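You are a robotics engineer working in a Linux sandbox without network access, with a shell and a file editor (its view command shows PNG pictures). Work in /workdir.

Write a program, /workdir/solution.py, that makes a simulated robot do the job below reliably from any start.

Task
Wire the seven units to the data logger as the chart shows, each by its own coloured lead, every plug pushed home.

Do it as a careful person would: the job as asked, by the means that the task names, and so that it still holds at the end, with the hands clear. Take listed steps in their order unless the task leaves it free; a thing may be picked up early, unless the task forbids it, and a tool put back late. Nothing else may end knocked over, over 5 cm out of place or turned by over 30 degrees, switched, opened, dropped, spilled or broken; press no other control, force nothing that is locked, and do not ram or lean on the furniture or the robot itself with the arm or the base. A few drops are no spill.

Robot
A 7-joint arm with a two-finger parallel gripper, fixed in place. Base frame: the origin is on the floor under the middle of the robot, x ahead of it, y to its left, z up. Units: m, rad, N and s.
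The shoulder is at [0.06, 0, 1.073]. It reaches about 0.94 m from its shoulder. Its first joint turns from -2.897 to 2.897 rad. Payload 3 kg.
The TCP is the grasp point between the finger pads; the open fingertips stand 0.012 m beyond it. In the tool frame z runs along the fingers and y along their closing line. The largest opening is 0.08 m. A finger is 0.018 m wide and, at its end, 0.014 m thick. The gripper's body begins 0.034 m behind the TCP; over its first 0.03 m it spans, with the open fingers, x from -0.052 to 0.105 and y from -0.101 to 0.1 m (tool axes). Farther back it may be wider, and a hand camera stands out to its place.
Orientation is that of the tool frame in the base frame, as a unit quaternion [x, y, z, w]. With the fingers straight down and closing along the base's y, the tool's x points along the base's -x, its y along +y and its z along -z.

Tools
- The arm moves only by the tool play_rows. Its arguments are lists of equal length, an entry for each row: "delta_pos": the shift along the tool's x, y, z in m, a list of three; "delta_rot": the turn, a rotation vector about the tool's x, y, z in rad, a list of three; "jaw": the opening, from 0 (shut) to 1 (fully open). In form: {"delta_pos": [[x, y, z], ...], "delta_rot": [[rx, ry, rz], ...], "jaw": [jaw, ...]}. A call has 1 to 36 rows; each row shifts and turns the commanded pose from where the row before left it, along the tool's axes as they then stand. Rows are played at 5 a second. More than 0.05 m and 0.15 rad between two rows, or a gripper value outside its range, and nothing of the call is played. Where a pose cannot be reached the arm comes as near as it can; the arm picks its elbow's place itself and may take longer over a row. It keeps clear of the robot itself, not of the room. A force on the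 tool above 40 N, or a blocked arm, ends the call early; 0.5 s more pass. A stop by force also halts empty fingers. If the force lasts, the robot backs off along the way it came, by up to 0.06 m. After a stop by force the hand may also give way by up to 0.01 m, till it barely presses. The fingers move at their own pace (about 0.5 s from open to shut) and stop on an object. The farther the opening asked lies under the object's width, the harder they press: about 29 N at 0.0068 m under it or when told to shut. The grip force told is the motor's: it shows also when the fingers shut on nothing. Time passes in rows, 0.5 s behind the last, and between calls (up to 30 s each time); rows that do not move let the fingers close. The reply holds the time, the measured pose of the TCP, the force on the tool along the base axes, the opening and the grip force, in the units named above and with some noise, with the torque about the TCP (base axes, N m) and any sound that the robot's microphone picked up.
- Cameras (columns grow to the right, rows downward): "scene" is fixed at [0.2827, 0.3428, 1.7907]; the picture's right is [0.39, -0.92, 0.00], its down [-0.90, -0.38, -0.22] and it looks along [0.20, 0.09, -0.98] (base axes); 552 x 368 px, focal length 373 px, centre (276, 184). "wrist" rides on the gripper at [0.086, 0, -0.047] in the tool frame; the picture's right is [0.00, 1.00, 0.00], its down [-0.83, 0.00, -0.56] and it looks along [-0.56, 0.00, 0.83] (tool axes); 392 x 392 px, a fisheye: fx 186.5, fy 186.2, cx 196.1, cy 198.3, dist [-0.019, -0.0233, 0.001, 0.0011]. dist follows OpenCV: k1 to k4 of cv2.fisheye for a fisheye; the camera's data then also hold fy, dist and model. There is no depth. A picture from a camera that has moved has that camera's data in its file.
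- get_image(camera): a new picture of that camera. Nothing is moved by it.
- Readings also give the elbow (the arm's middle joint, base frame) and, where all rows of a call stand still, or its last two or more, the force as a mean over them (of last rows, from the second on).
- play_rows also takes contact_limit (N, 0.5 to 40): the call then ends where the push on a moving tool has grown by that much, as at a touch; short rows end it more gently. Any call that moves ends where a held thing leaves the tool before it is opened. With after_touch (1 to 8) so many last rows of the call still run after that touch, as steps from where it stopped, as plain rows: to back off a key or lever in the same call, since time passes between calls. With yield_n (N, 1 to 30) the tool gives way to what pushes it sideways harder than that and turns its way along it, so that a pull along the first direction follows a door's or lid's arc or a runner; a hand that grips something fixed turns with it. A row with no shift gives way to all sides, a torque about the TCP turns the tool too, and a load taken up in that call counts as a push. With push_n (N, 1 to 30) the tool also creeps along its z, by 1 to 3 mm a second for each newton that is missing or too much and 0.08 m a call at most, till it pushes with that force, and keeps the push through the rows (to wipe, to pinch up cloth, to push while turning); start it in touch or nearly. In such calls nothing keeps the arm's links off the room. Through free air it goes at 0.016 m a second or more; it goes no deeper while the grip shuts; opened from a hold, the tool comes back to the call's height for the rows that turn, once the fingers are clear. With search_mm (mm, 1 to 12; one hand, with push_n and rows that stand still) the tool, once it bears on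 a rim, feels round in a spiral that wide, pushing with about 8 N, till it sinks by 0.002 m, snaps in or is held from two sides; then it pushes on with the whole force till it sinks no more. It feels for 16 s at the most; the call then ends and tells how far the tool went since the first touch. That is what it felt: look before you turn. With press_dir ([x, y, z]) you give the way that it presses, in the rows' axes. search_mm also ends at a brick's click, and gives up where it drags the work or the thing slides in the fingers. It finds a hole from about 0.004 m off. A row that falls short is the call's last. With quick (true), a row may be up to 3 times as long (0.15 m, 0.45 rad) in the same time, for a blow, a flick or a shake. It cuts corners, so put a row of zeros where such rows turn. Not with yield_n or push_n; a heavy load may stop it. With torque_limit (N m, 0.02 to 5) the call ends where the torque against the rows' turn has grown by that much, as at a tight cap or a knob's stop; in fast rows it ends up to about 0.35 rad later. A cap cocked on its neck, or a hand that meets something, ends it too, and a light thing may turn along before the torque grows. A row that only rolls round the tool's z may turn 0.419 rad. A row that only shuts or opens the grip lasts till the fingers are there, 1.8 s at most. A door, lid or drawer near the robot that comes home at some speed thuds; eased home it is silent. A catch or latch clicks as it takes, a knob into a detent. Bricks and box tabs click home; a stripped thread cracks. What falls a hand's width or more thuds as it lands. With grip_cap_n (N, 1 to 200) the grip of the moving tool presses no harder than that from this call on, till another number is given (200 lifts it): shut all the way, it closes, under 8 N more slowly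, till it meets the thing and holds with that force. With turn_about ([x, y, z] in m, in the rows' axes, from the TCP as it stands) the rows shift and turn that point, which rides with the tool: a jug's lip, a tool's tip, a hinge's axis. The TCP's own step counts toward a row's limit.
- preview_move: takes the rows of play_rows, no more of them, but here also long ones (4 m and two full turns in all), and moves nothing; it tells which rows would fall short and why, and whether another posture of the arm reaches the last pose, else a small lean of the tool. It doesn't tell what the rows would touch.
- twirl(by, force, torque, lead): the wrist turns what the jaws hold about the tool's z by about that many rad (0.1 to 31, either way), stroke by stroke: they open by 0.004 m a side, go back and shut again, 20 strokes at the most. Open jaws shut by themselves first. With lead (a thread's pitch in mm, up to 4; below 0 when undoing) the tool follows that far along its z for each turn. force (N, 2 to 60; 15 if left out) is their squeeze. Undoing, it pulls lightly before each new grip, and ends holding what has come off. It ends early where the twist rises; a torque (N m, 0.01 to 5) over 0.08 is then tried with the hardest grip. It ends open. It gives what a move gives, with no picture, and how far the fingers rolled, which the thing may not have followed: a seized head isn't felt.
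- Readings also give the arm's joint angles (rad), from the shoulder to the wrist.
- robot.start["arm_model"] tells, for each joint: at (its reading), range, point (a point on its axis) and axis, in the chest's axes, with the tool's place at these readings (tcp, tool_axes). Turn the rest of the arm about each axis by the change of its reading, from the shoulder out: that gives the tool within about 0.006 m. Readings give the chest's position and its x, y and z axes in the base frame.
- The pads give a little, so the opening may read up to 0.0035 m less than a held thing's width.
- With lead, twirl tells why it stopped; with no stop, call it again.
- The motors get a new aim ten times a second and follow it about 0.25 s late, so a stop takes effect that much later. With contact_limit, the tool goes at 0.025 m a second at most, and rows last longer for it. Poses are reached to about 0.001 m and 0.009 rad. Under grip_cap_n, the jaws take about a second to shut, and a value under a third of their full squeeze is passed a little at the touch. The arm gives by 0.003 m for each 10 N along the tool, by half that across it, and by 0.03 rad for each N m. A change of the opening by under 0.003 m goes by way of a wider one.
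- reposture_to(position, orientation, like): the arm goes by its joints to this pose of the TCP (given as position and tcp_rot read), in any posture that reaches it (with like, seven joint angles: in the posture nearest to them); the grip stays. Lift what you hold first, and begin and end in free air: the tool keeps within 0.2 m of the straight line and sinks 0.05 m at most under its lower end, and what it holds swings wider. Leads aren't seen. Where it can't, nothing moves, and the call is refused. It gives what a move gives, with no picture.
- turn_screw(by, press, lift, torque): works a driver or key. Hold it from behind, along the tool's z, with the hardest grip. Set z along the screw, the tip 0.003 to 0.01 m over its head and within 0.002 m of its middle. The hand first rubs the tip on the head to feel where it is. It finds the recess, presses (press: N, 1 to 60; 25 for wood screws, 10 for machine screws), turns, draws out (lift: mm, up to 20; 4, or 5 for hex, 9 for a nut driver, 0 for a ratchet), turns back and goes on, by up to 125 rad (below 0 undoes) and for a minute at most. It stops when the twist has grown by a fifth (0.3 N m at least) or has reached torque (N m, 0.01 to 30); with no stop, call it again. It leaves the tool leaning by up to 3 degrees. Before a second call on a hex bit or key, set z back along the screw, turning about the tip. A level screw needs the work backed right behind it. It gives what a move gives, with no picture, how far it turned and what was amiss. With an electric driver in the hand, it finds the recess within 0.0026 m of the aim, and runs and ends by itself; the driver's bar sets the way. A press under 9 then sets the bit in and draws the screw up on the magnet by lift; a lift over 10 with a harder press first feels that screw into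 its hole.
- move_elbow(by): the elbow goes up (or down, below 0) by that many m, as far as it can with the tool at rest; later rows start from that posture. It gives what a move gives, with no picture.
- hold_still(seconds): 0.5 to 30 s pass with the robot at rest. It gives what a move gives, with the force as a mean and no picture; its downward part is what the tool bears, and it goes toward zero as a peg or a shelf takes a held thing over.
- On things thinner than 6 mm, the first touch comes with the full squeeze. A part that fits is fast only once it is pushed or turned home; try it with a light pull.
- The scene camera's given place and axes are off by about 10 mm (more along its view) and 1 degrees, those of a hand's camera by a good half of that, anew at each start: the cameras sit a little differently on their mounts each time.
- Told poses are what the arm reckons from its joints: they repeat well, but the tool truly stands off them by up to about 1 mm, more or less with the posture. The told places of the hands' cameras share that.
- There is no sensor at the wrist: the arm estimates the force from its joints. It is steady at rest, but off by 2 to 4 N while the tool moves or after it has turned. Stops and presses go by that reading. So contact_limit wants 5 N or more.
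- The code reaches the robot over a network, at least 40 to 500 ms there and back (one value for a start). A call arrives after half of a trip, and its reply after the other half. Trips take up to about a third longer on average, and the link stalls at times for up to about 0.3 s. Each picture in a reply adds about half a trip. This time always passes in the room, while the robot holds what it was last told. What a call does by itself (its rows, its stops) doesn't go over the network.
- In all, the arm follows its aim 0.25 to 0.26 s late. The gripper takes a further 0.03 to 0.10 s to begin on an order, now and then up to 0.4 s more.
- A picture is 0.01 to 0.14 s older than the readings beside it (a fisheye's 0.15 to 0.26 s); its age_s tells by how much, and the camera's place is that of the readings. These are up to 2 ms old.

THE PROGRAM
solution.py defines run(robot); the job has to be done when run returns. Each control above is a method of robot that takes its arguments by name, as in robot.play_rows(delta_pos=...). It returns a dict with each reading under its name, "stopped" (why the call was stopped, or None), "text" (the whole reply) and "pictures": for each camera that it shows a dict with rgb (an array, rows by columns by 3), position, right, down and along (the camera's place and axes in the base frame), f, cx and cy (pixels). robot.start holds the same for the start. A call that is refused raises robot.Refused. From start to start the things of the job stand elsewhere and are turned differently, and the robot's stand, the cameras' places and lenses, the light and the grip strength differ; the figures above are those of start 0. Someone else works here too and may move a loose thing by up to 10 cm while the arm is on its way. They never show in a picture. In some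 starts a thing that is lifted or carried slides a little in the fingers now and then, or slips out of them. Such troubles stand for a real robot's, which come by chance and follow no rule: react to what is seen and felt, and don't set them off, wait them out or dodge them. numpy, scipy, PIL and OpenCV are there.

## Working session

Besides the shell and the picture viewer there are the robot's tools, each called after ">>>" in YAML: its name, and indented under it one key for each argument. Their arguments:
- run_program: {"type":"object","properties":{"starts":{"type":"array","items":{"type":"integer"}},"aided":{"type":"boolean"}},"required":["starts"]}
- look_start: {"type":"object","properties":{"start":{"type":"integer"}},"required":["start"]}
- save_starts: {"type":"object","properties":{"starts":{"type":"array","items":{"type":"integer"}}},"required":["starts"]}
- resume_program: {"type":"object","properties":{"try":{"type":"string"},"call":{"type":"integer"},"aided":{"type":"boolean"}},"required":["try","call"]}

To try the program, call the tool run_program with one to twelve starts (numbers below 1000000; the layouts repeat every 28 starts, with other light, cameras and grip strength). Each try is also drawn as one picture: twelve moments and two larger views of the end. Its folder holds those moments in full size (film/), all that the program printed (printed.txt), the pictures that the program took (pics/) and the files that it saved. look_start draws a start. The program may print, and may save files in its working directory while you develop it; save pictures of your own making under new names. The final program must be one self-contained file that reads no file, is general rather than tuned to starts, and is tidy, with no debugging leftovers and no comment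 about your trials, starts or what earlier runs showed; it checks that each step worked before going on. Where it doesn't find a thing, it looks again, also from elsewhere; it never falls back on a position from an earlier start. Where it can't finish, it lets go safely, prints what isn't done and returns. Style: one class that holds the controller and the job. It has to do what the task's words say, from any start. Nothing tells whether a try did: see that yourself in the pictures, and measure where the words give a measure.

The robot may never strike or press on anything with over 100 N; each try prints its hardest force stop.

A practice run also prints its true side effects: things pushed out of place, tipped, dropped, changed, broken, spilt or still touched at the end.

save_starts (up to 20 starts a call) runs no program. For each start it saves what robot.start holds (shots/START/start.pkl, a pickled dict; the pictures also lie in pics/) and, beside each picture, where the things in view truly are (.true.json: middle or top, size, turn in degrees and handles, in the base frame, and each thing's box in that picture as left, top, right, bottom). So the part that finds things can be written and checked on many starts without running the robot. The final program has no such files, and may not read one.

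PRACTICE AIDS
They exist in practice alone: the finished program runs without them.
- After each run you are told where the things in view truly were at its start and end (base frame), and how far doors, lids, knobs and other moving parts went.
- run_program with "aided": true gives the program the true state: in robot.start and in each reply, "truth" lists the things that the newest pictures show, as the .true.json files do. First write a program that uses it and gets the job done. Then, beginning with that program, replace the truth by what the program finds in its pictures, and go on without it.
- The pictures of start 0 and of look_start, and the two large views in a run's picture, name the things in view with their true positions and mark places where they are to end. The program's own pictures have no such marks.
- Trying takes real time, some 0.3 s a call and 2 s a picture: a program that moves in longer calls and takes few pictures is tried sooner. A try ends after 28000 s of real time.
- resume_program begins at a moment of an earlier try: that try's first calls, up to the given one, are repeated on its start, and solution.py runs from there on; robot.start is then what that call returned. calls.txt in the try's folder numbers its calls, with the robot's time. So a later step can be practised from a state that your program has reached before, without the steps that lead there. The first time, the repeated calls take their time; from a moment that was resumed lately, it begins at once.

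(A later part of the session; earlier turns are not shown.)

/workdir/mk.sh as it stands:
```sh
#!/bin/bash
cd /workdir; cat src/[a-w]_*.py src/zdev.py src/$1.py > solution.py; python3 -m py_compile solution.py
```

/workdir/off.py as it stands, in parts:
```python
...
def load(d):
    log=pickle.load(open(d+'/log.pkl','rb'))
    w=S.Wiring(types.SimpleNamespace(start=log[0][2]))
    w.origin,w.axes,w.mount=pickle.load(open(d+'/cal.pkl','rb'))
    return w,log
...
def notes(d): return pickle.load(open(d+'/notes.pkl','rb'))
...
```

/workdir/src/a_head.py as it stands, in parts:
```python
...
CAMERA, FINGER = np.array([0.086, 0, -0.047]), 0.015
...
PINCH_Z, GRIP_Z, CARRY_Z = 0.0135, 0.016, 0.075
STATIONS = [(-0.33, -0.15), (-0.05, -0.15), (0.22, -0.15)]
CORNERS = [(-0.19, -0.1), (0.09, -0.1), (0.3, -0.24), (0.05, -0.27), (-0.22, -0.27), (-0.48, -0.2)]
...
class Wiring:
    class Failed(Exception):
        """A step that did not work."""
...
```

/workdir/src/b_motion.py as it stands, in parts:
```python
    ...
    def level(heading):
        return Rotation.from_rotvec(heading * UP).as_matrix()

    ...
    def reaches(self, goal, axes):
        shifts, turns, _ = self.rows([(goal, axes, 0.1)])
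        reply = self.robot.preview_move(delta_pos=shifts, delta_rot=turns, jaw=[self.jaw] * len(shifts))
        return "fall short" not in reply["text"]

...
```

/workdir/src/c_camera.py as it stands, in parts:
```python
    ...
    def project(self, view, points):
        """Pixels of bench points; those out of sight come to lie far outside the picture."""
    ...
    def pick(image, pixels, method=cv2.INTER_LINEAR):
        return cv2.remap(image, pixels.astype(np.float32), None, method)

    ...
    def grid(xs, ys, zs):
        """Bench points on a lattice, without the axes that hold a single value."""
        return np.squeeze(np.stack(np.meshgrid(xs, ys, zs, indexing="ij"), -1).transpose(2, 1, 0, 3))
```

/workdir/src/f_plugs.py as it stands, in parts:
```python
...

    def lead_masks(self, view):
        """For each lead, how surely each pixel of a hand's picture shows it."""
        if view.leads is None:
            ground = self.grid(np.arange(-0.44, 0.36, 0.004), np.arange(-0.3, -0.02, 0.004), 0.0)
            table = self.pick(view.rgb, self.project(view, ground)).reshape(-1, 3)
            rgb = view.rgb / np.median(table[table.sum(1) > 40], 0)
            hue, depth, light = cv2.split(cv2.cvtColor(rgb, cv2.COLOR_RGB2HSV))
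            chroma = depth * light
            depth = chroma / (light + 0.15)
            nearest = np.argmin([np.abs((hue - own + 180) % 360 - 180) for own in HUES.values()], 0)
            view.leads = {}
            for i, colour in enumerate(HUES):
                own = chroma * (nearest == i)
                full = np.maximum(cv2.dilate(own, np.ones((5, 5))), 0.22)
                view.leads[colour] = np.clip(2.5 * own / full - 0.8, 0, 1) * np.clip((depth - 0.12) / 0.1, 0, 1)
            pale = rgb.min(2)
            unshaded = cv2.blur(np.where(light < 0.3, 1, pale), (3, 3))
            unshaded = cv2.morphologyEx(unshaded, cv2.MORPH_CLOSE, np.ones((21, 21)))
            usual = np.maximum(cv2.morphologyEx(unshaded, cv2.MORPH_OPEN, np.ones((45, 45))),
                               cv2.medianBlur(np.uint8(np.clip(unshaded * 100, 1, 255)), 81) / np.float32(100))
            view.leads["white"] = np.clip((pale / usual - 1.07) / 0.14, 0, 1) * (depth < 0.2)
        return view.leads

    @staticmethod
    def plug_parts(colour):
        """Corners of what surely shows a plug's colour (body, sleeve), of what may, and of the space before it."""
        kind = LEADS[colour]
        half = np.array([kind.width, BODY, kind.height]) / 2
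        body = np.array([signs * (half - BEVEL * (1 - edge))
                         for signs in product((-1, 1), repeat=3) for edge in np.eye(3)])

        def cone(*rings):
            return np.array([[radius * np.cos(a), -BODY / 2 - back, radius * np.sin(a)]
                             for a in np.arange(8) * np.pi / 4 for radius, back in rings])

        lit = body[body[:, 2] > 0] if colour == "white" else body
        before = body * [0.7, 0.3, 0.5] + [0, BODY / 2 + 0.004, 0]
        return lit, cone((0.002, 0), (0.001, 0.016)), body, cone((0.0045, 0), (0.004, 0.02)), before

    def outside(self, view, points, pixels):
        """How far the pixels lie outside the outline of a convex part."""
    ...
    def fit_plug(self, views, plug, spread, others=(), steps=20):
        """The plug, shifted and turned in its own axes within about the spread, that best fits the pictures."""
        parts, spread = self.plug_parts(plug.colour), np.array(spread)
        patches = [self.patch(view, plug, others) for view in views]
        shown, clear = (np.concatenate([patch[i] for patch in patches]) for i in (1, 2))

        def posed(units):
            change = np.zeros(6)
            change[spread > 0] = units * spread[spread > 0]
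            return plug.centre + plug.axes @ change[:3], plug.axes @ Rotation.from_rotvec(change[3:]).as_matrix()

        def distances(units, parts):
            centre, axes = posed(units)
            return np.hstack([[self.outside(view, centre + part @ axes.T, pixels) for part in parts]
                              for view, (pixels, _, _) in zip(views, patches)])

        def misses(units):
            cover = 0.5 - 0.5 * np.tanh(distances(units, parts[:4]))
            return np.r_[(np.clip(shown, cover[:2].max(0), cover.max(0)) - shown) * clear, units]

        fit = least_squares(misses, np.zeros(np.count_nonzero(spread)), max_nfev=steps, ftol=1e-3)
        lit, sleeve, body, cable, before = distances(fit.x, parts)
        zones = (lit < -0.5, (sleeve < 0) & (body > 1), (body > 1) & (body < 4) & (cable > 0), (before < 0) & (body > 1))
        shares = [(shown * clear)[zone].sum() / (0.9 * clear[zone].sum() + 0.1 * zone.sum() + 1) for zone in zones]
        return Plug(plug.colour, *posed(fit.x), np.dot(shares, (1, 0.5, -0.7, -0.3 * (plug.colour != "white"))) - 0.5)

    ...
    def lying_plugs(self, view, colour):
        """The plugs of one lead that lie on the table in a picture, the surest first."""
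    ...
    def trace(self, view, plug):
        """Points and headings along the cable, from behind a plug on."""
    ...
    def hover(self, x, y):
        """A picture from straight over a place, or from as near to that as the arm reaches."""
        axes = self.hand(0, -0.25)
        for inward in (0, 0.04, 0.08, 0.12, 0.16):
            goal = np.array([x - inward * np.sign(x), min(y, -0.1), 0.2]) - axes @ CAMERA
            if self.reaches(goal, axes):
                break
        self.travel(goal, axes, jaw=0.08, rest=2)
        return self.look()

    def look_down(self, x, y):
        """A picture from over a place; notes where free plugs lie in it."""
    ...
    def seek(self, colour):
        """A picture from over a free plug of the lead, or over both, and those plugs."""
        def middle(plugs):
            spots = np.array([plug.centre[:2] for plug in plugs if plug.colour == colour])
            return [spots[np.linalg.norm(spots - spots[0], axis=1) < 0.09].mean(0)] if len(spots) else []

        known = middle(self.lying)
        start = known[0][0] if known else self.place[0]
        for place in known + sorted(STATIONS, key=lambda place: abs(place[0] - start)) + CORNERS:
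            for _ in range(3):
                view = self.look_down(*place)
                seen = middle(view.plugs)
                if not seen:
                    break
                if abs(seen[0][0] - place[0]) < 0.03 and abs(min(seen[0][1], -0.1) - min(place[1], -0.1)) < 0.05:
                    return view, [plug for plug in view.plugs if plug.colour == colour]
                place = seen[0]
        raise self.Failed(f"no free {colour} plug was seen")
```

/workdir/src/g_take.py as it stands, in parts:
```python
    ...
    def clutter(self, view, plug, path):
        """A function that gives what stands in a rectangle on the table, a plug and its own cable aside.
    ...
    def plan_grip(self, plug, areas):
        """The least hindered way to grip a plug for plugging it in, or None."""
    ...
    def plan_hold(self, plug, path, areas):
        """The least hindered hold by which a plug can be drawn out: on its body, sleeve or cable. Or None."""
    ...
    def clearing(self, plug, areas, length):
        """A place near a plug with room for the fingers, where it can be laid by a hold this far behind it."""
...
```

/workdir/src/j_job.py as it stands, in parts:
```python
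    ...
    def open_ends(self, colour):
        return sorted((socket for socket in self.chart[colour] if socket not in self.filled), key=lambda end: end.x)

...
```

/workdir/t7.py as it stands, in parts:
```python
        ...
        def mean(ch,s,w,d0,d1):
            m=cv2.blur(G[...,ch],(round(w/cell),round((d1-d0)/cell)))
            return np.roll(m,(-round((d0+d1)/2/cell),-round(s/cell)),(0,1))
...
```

View /workdir/v/a.png

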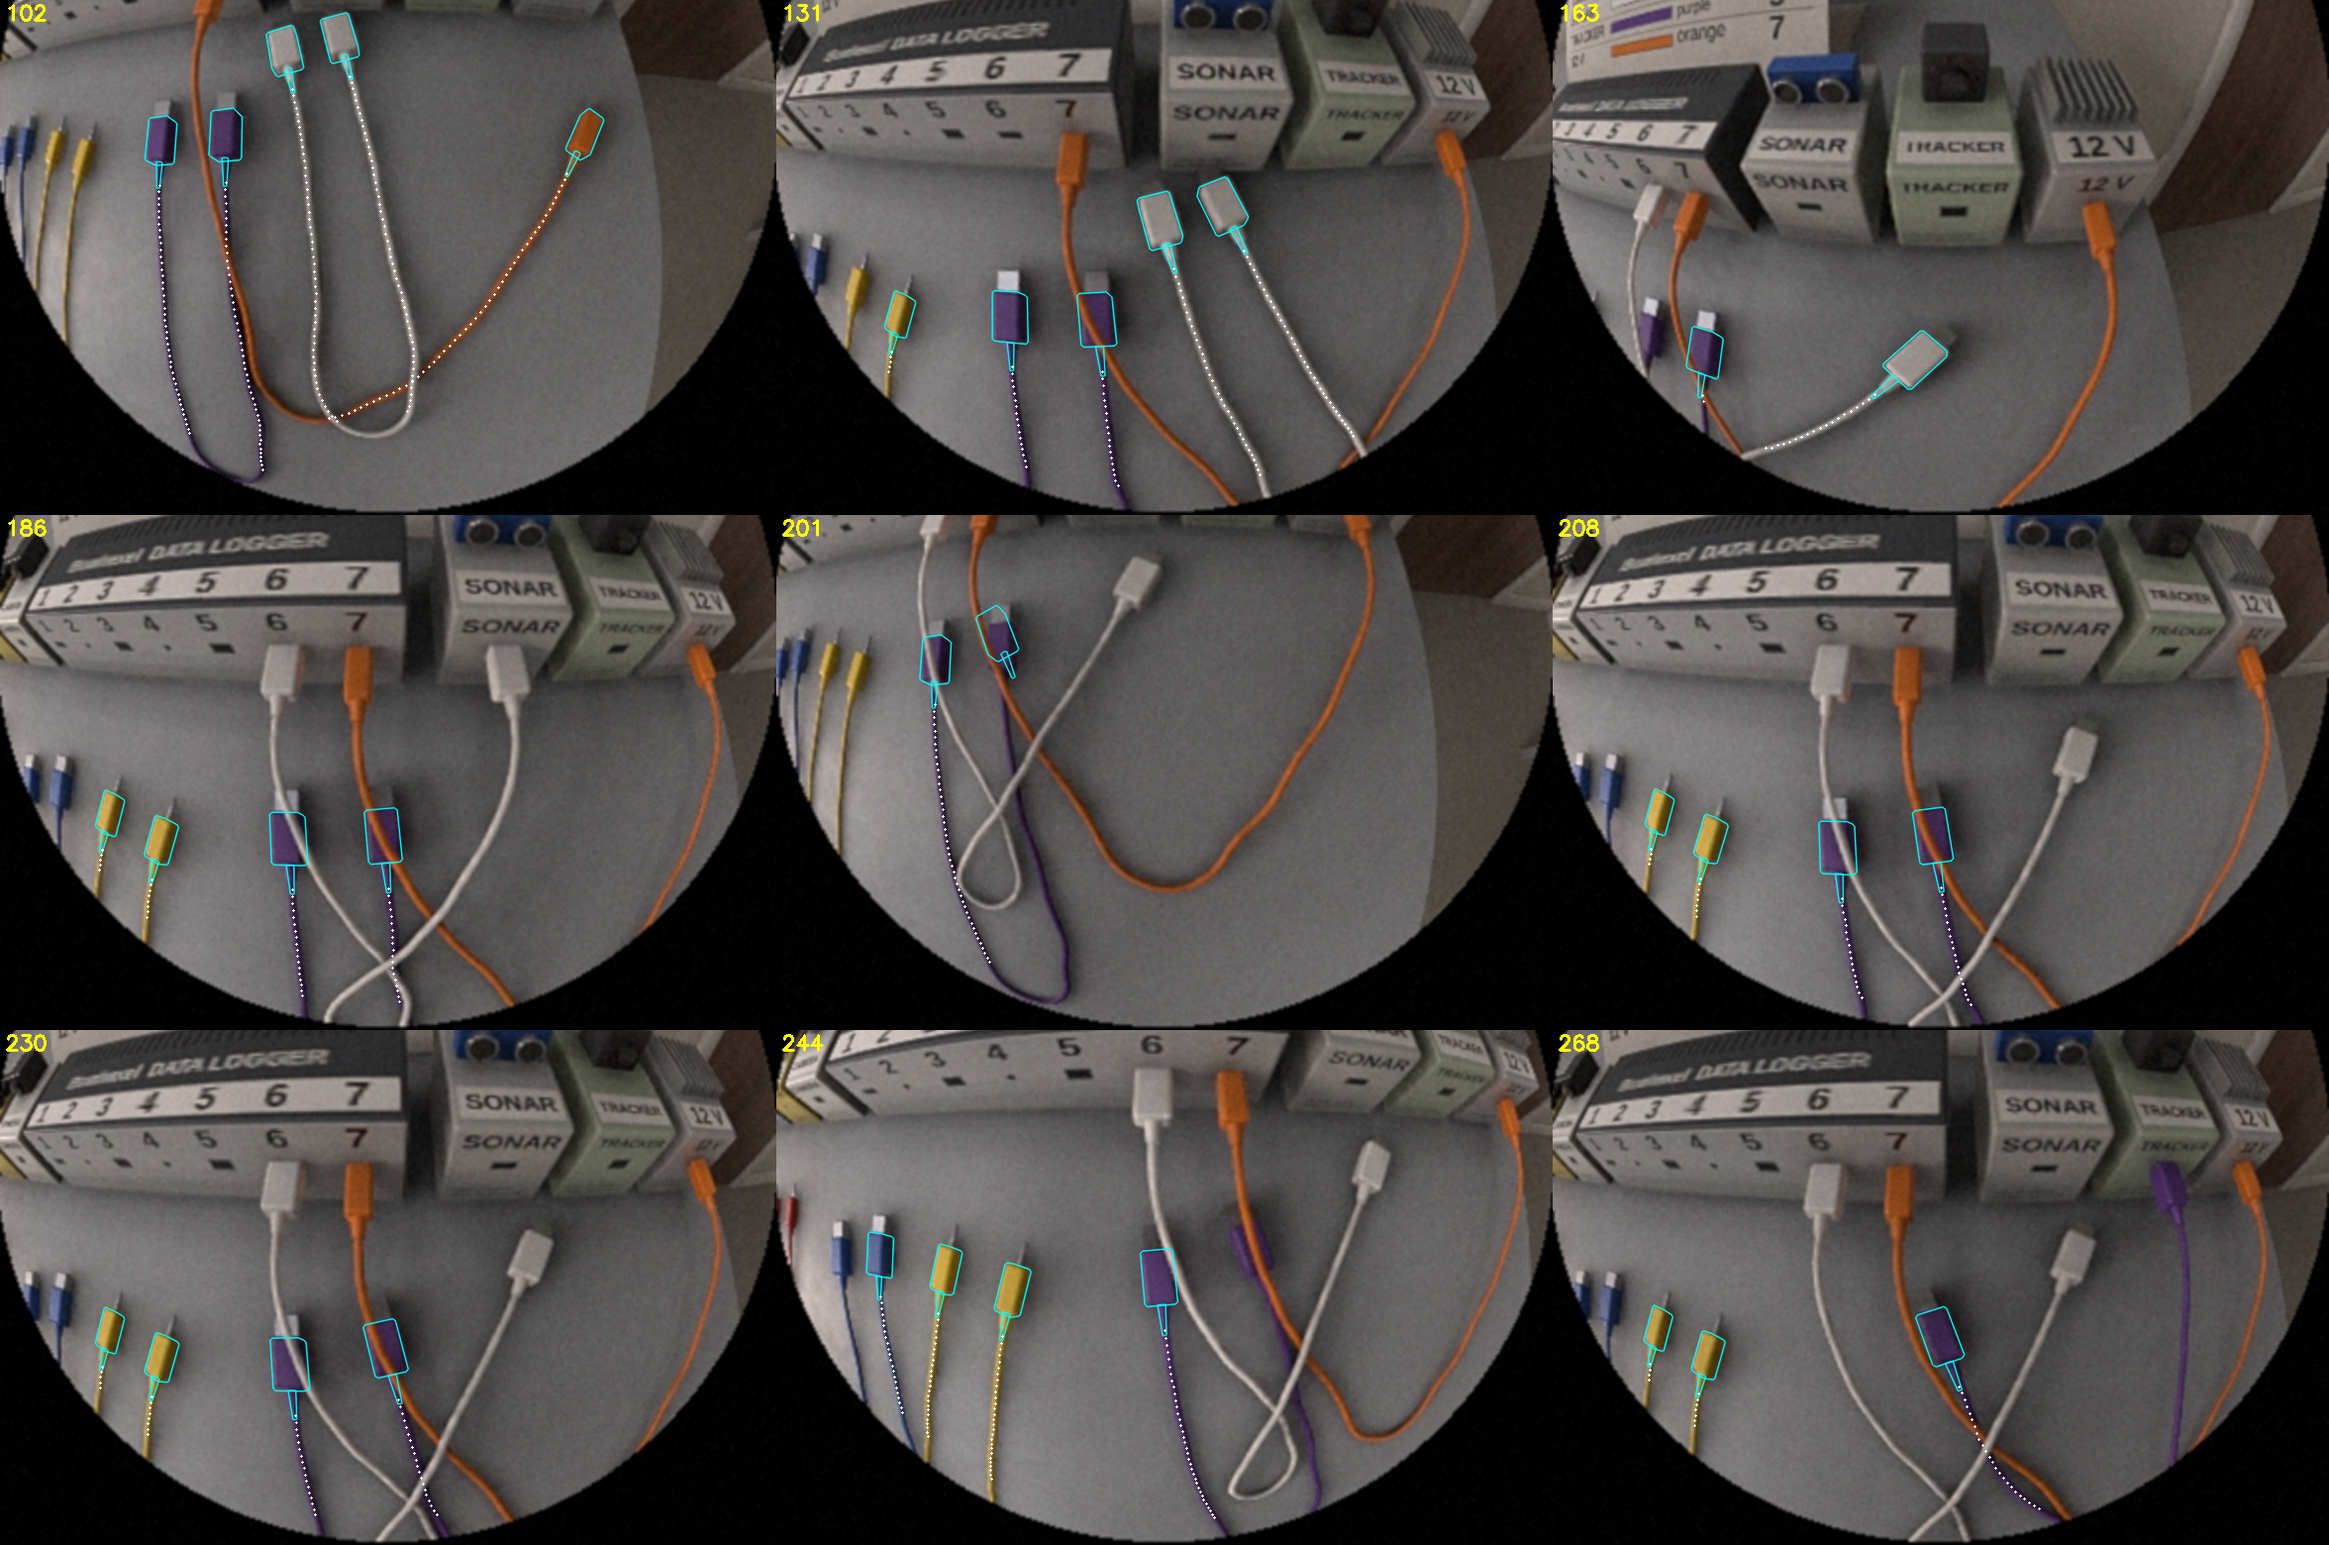

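```bash
cd /workdir && python - <<'E'
s=open('src/f_plugs.py').read()
s=s.replace('''        for inward in (0, 0.04, 0.08, 0.12, 0.16):
            goal = np.array([x - inward * np.sign(x), min(y, -0.1), 0.2]) - axes @ CAMERA
            if self.reaches(goal, axes):
                break
''','''        goal = np.array([x, min(y, HOVER_Y), 0.2]) - axes @ CAMERA
        inward = (-self.origin @ self.axes - goal) * [1, 1, 0]
        for _ in range(6):
            if self.reaches(goal, axes):
                break
            goal += 0.025 * inward / np.linalg.norm(inward)
''')
a=s.index("        known = middle(self.lying)")
s=s[:a]+'''        known = [spot + [aside, 0] for spot in middle(self.lying) for aside in (0, -0.06, 0.06)]
        start = known[0][0] if known else self.place[0]
        for place in known + sorted(STATIONS, key=lambda place: abs(place[0] - start)) + CORNERS:
            found = None
            for _ in range(3):
                view = self.look_down(*place)
                seen = middle(view.plugs)
                if not seen:
                    break
                found = view, [plug for plug in view.plugs if plug.colour == colour]
                if abs(seen[0][0] - place[0]) < 0.03 and abs(min(seen[0][1], HOVER_Y) - min(place[1], HOVER_Y)) < 0.05:
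                    break
                place = seen[0]
            if found:
                return found
        raise self.Failed(f"no free {colour} plug was seen")

'''
open('src/f_plugs.py','w').write(s)
s=open('src/a_head.py').read()
s=s.replace("STATIONS = [","HOVER_Y = -0.125\nSTATIONS = [")
open('src/a_head.py','w').write(s)
E
./mk.sh x2
cat > t19.py <<'E'
from off import *
SO={k.name:k for k in S.UNITS+S.PORTS}
def show(w,v,c):
    v.plugs=[q for k in S.LEADS if w.open_ends(k) for q in w.lying_plugs(v,k)[:len(w.open_ends(k))]]
    out=[]
    for p in [q for q in v.plugs if q.colour==c]:
        t=time.time(); path=w.trace(v,p); A=w.clutter(v,p,path); g=w.plan_grip(p,A); h,rev=w.plan_hold(p,path,A)
        goal=None if h is None else w.clearing(p,A,np.linalg.norm((h.place-p.centre)[:2]))
        L=[x.cell_contents for x in A.__closure__ if getattr(x.cell_contents,'dtype',0)==np.float32][0]
        G=w.grid(p.centre[0]+np.arange(-0.22,0.22,0.001),p.centre[1]+np.arange(-0.22,0.22,0.001),0.005)
        im=w.pick(v.rgb,w.project(v,G))[...,::-1]*0.8
        im=np.hstack([im,L*200]).clip(0,255).astype(np.uint8)
        im=cv2.resize(im,None,fx=2,fy=2,interpolation=cv2.INTER_NEAREST)
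        px=lambda q:((q-G[0,0])[...,:2]*2000)
        for off in (0,880):
            for q,col in ((g,(0,255,0)),(h,(0,255,255))):
                if q is None: continue
                for sg in (-1,1):
                    R=np.array([[sg*q.opening/2,-.009,0],[sg*(q.opening/2+.014),-.009,0],[sg*(q.opening/2+.014),.009,0],[sg*q.opening/2,.009,0]])@w.level(q.heading).T+q.place
                    cv2.polylines(im,[(px(R)+[off,0]).astype(np.int32)],True,col,1)
            if goal is not None: cv2.circle(im,tuple((px(goal)+[off,0]).astype(int).tolist()),8,(255,255,255),2)
        im=np.hstack([im[120:640,200:680],im[120:640,1080:1560]])[::-1].copy()
        cv2.putText(im,f"{c} grip {'-' if g is None else round(float(g.cost),1)} hold {'-' if h is None else round(float(h.cost),1)} rev{rev} {time.time()-t:.1f}s",(5,20),0,0.6,(255,255,255),2)
        out.append(im)
    return out
if __name__=='__main__':
    ims=[]
    for a in sys.argv[1:]:
        d,n,c=a.split(':'); n=int(n); d='runs/'+d
        w,log=load(d); N=notes(d); fl=[x for x in N if x[1]>=n]; fl=(fl[0] if fl else N[-1])[4]
        w.filled={SO[k]:x for k,x in fl}
        ims+=show(w,w.view(log[n][2]['pictures']['wrist']),c)
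    while len(ims)%2: ims.append(ims[0]*0)
    cv2.imwrite('v/a.png',np.vstack([np.hstack(ims[i:i+2]) for i in range(0,len(ims),2)]))
E
python t19.py 009_start0:334:red 009_start0:337:yellow 009_start17:186:purple 009_start17:131:white
```

```text
(no output)
```

View /workdir/v/a.png

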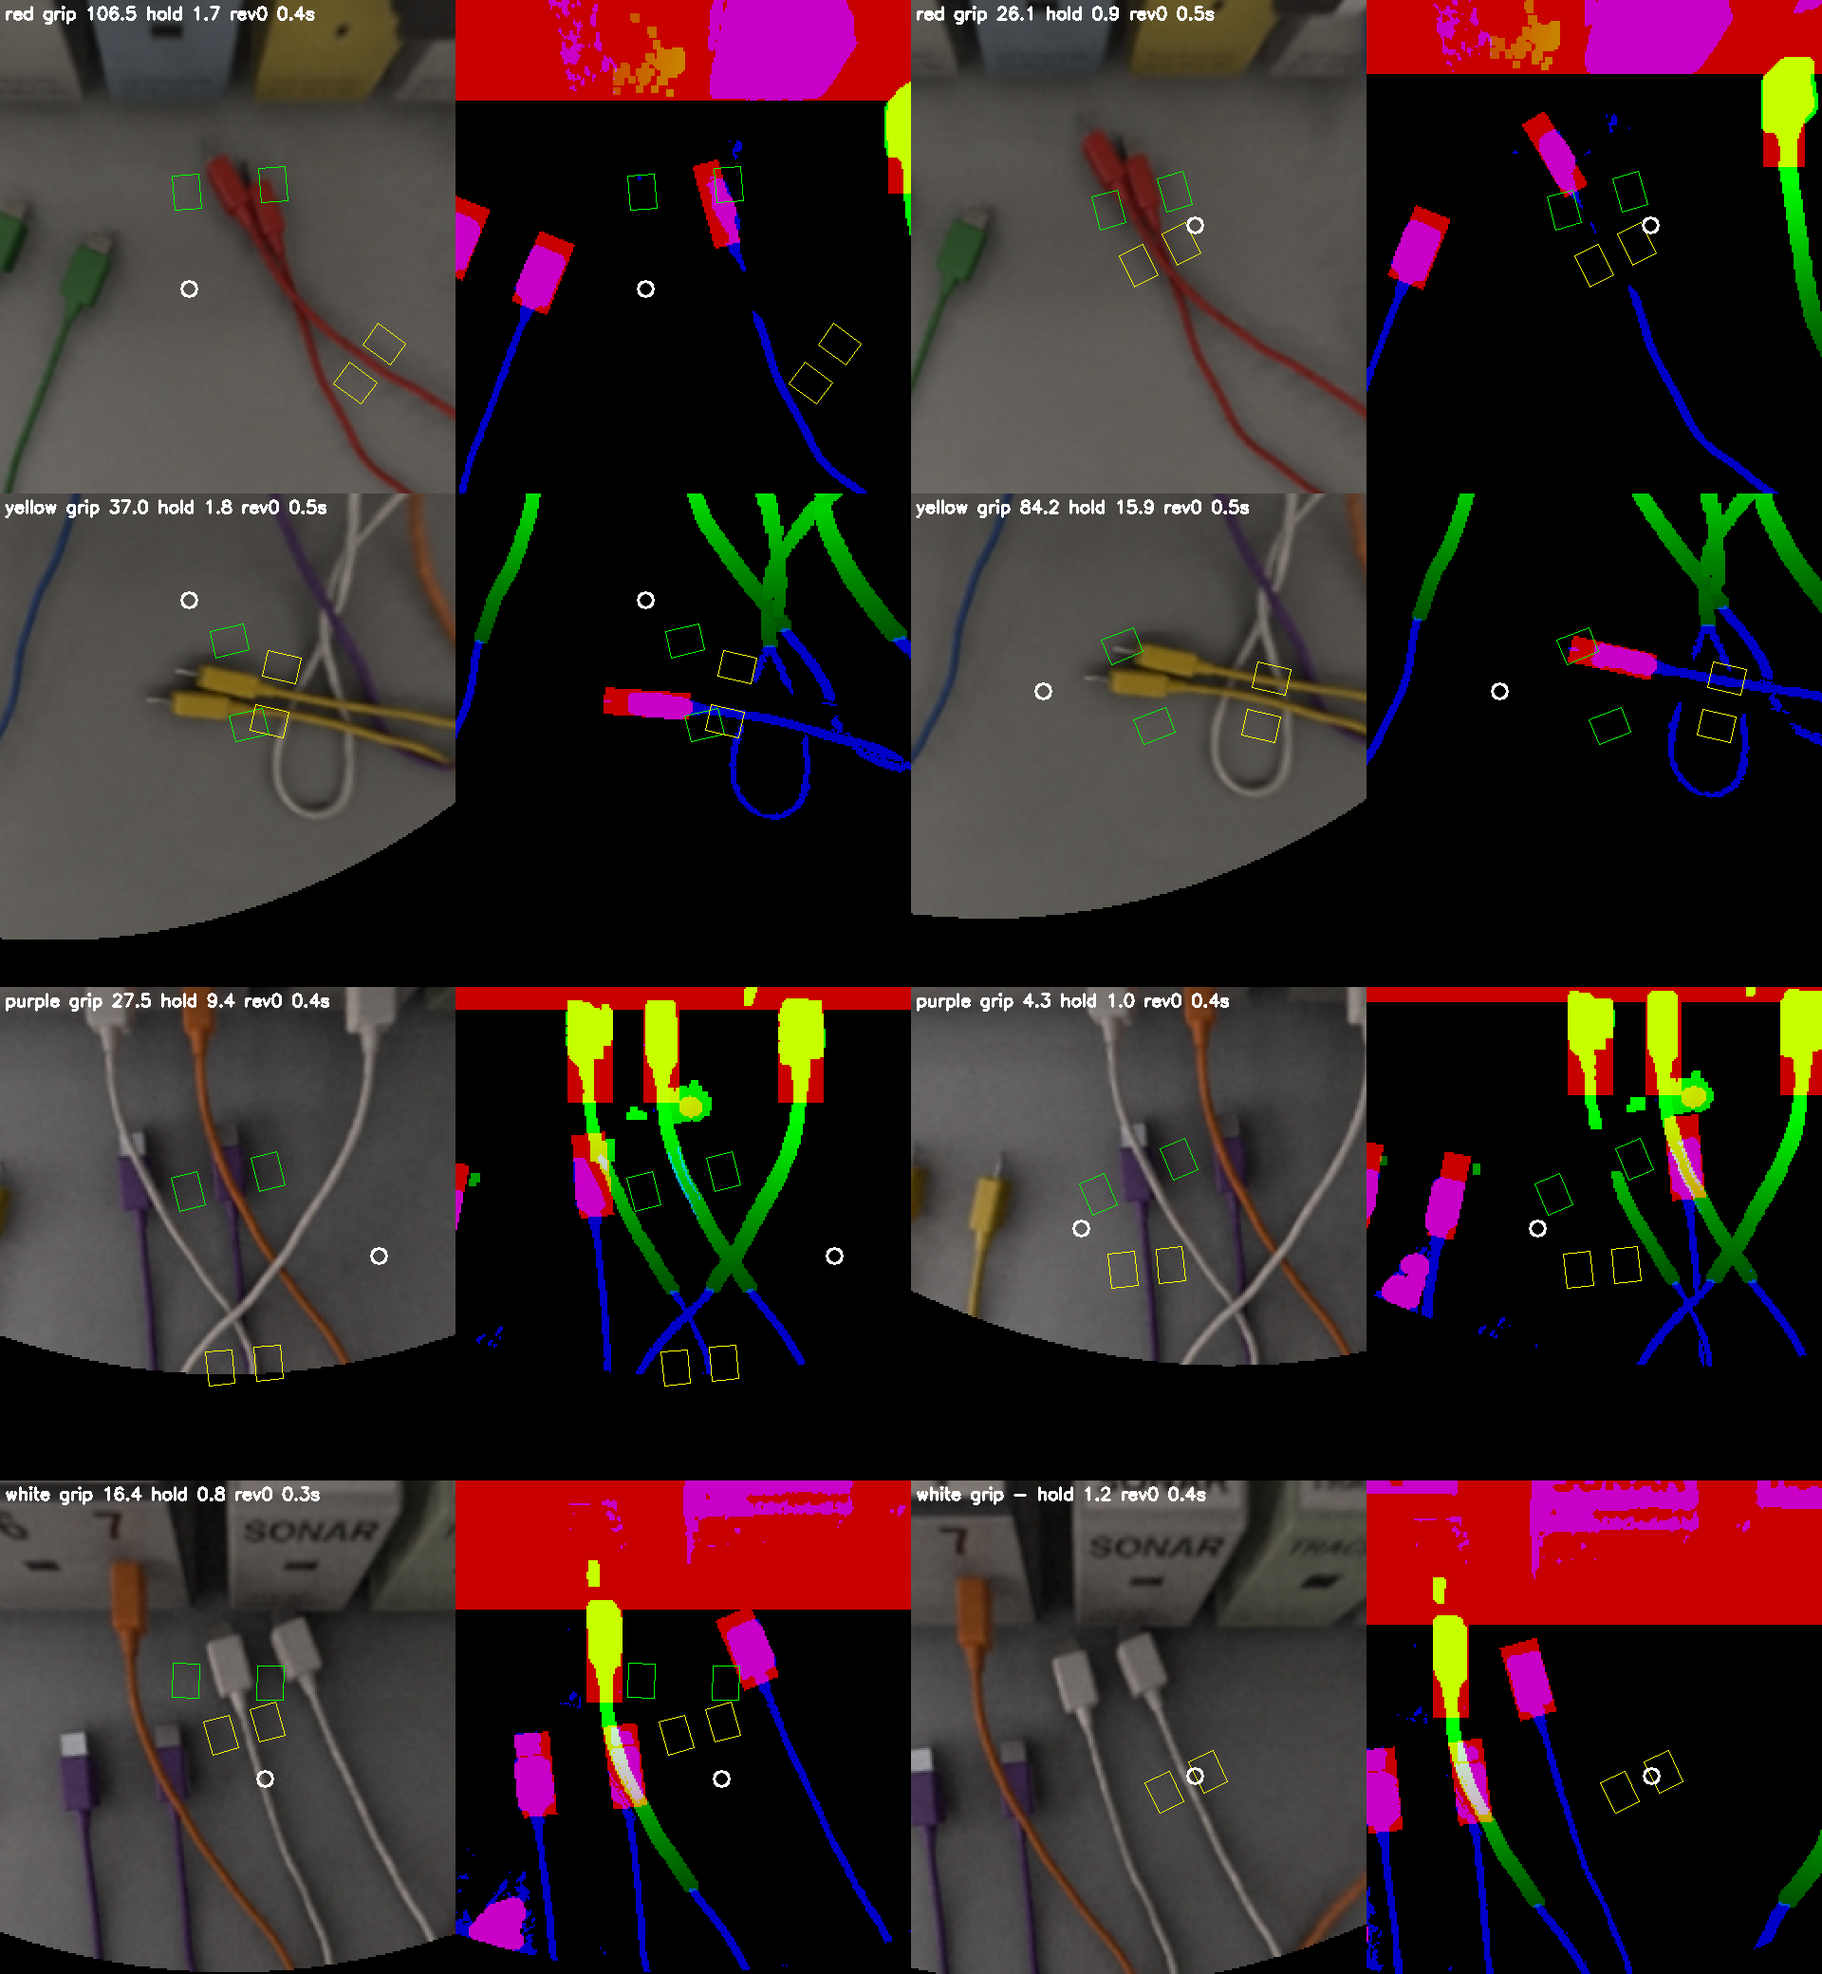

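```bash
cd /workdir && cat > t20.py <<'E'
from off import *
ims=[]
for d,n in (('009_start17',186),('009_start17',204),('009_start0',334),('009_start0',362),('008_start1',-2),('008_start14',-2),('008_start10',-2),('009_start17',142)):
    w,log=load('runs/'+d)
    r=log[n][2] if n>0 else [r for a,k,r in log if a=='get_image'][n]
    v=w.view(r['pictures']['wrist']); m=w.lead_masks(v)['white']
    ims.append(np.vstack([v.rgb[:260,:,::-1],np.dstack([m[:260]*255]*3)]).clip(0,255).astype(np.uint8))
cv2.imwrite('v/a.png',cv2.resize(np.vstack([np.hstack(ims[:4]),np.hstack(ims[4:])]),None,fx=1.25,fy=1.25))
E
python t20.py
```

```text
(no output)
```

View /workdir/v/a.png

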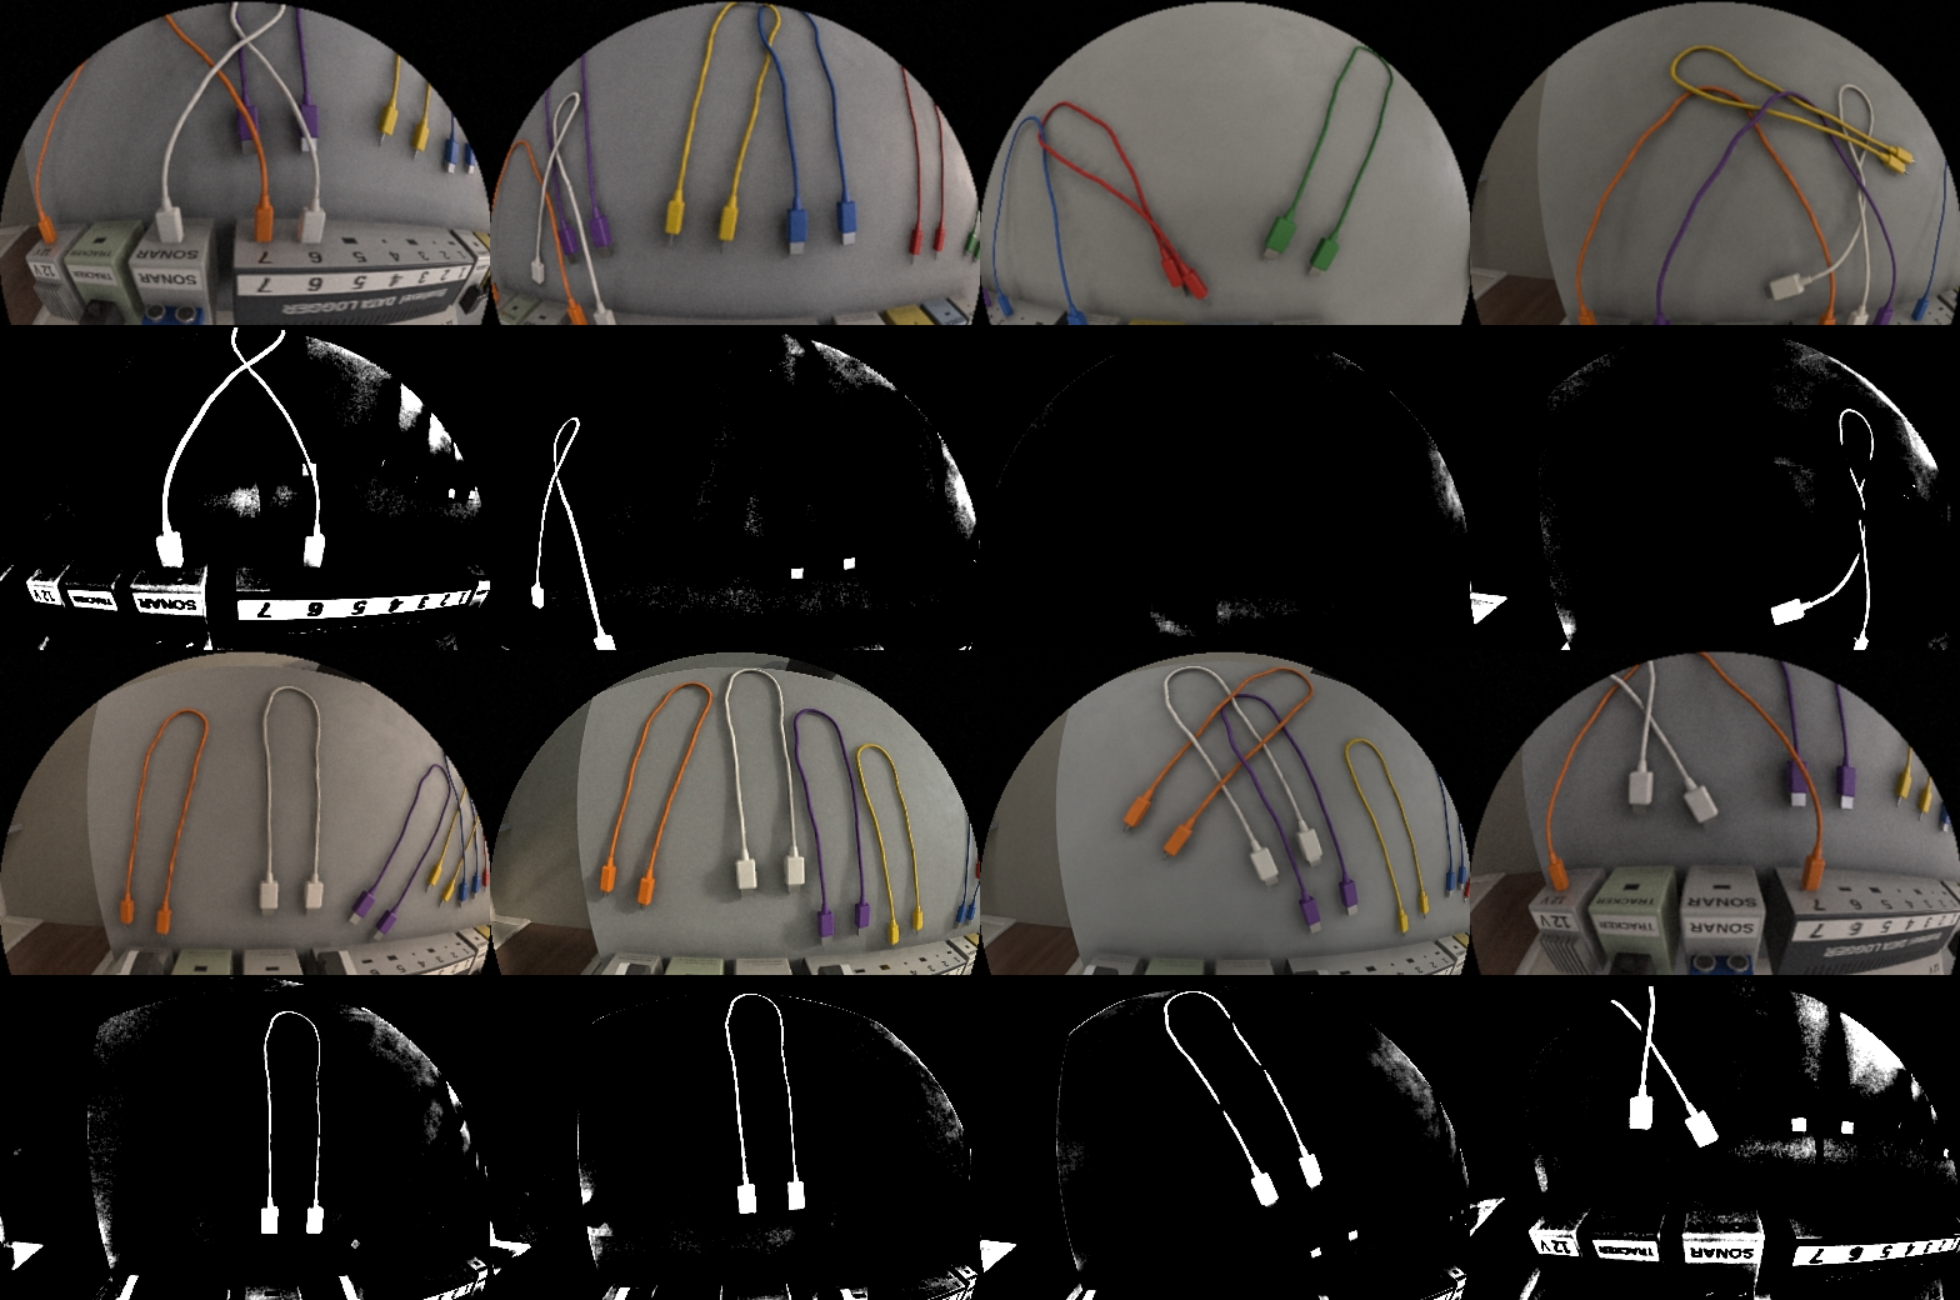

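```bash
cd /workdir && python - <<'E'
s=open('src/f_plugs.py').read()
a=s.index("            pale = rgb.min(2)"); b=s.index("        return view.leads")
s=s[:a]+'''            view.leads["white"] = self.whiteness(rgb) * (depth < 0.25)
'''+s[b:]
s=s.replace('''    def lead_masks(self, view):''','''    @staticmethod
    def whiteness(rgb):
        """How surely each pixel is paler than the table round it, and set off from it by an edge."""
        pale = rgb.min(2)
        unshaded = cv2.blur(np.where(rgb.max(2) < 0.3, 1, pale), (3, 3))
        unshaded = cv2.morphologyEx(unshaded, cv2.MORPH_CLOSE, np.ones((21, 21)))
        usual = np.maximum(cv2.morphologyEx(unshaded, cv2.MORPH_OPEN, np.ones((45, 45))),
                           cv2.medianBlur(np.uint8(np.clip(unshaded * 100, 1, 255)), 81) / np.float32(100))
        white = np.clip((pale / usual - 1.05) / 0.14, 0, 1)
        slope = np.hypot(*np.gradient(np.log(cv2.GaussianBlur(rgb.mean(2), (0, 0), 1) + 0.05)))
        _, labels = cv2.connectedComponents(np.uint8(slope < 0.02), connectivity=4)
        sizes = np.bincount(labels.ravel())
        table = (np.bincount(labels.ravel(), white.ravel()) < 0.6 * sizes) & (sizes > 150)
        table[0] = False
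        return white * (1 - cv2.morphologyEx(np.float32(table[labels]), cv2.MORPH_CLOSE, np.ones((4, 4))))

    def lead_masks(self, view):''')
open('src/f_plugs.py','w').write(s)
E
./mk.sh x2; python t20.py
```

```text
(no output)
```

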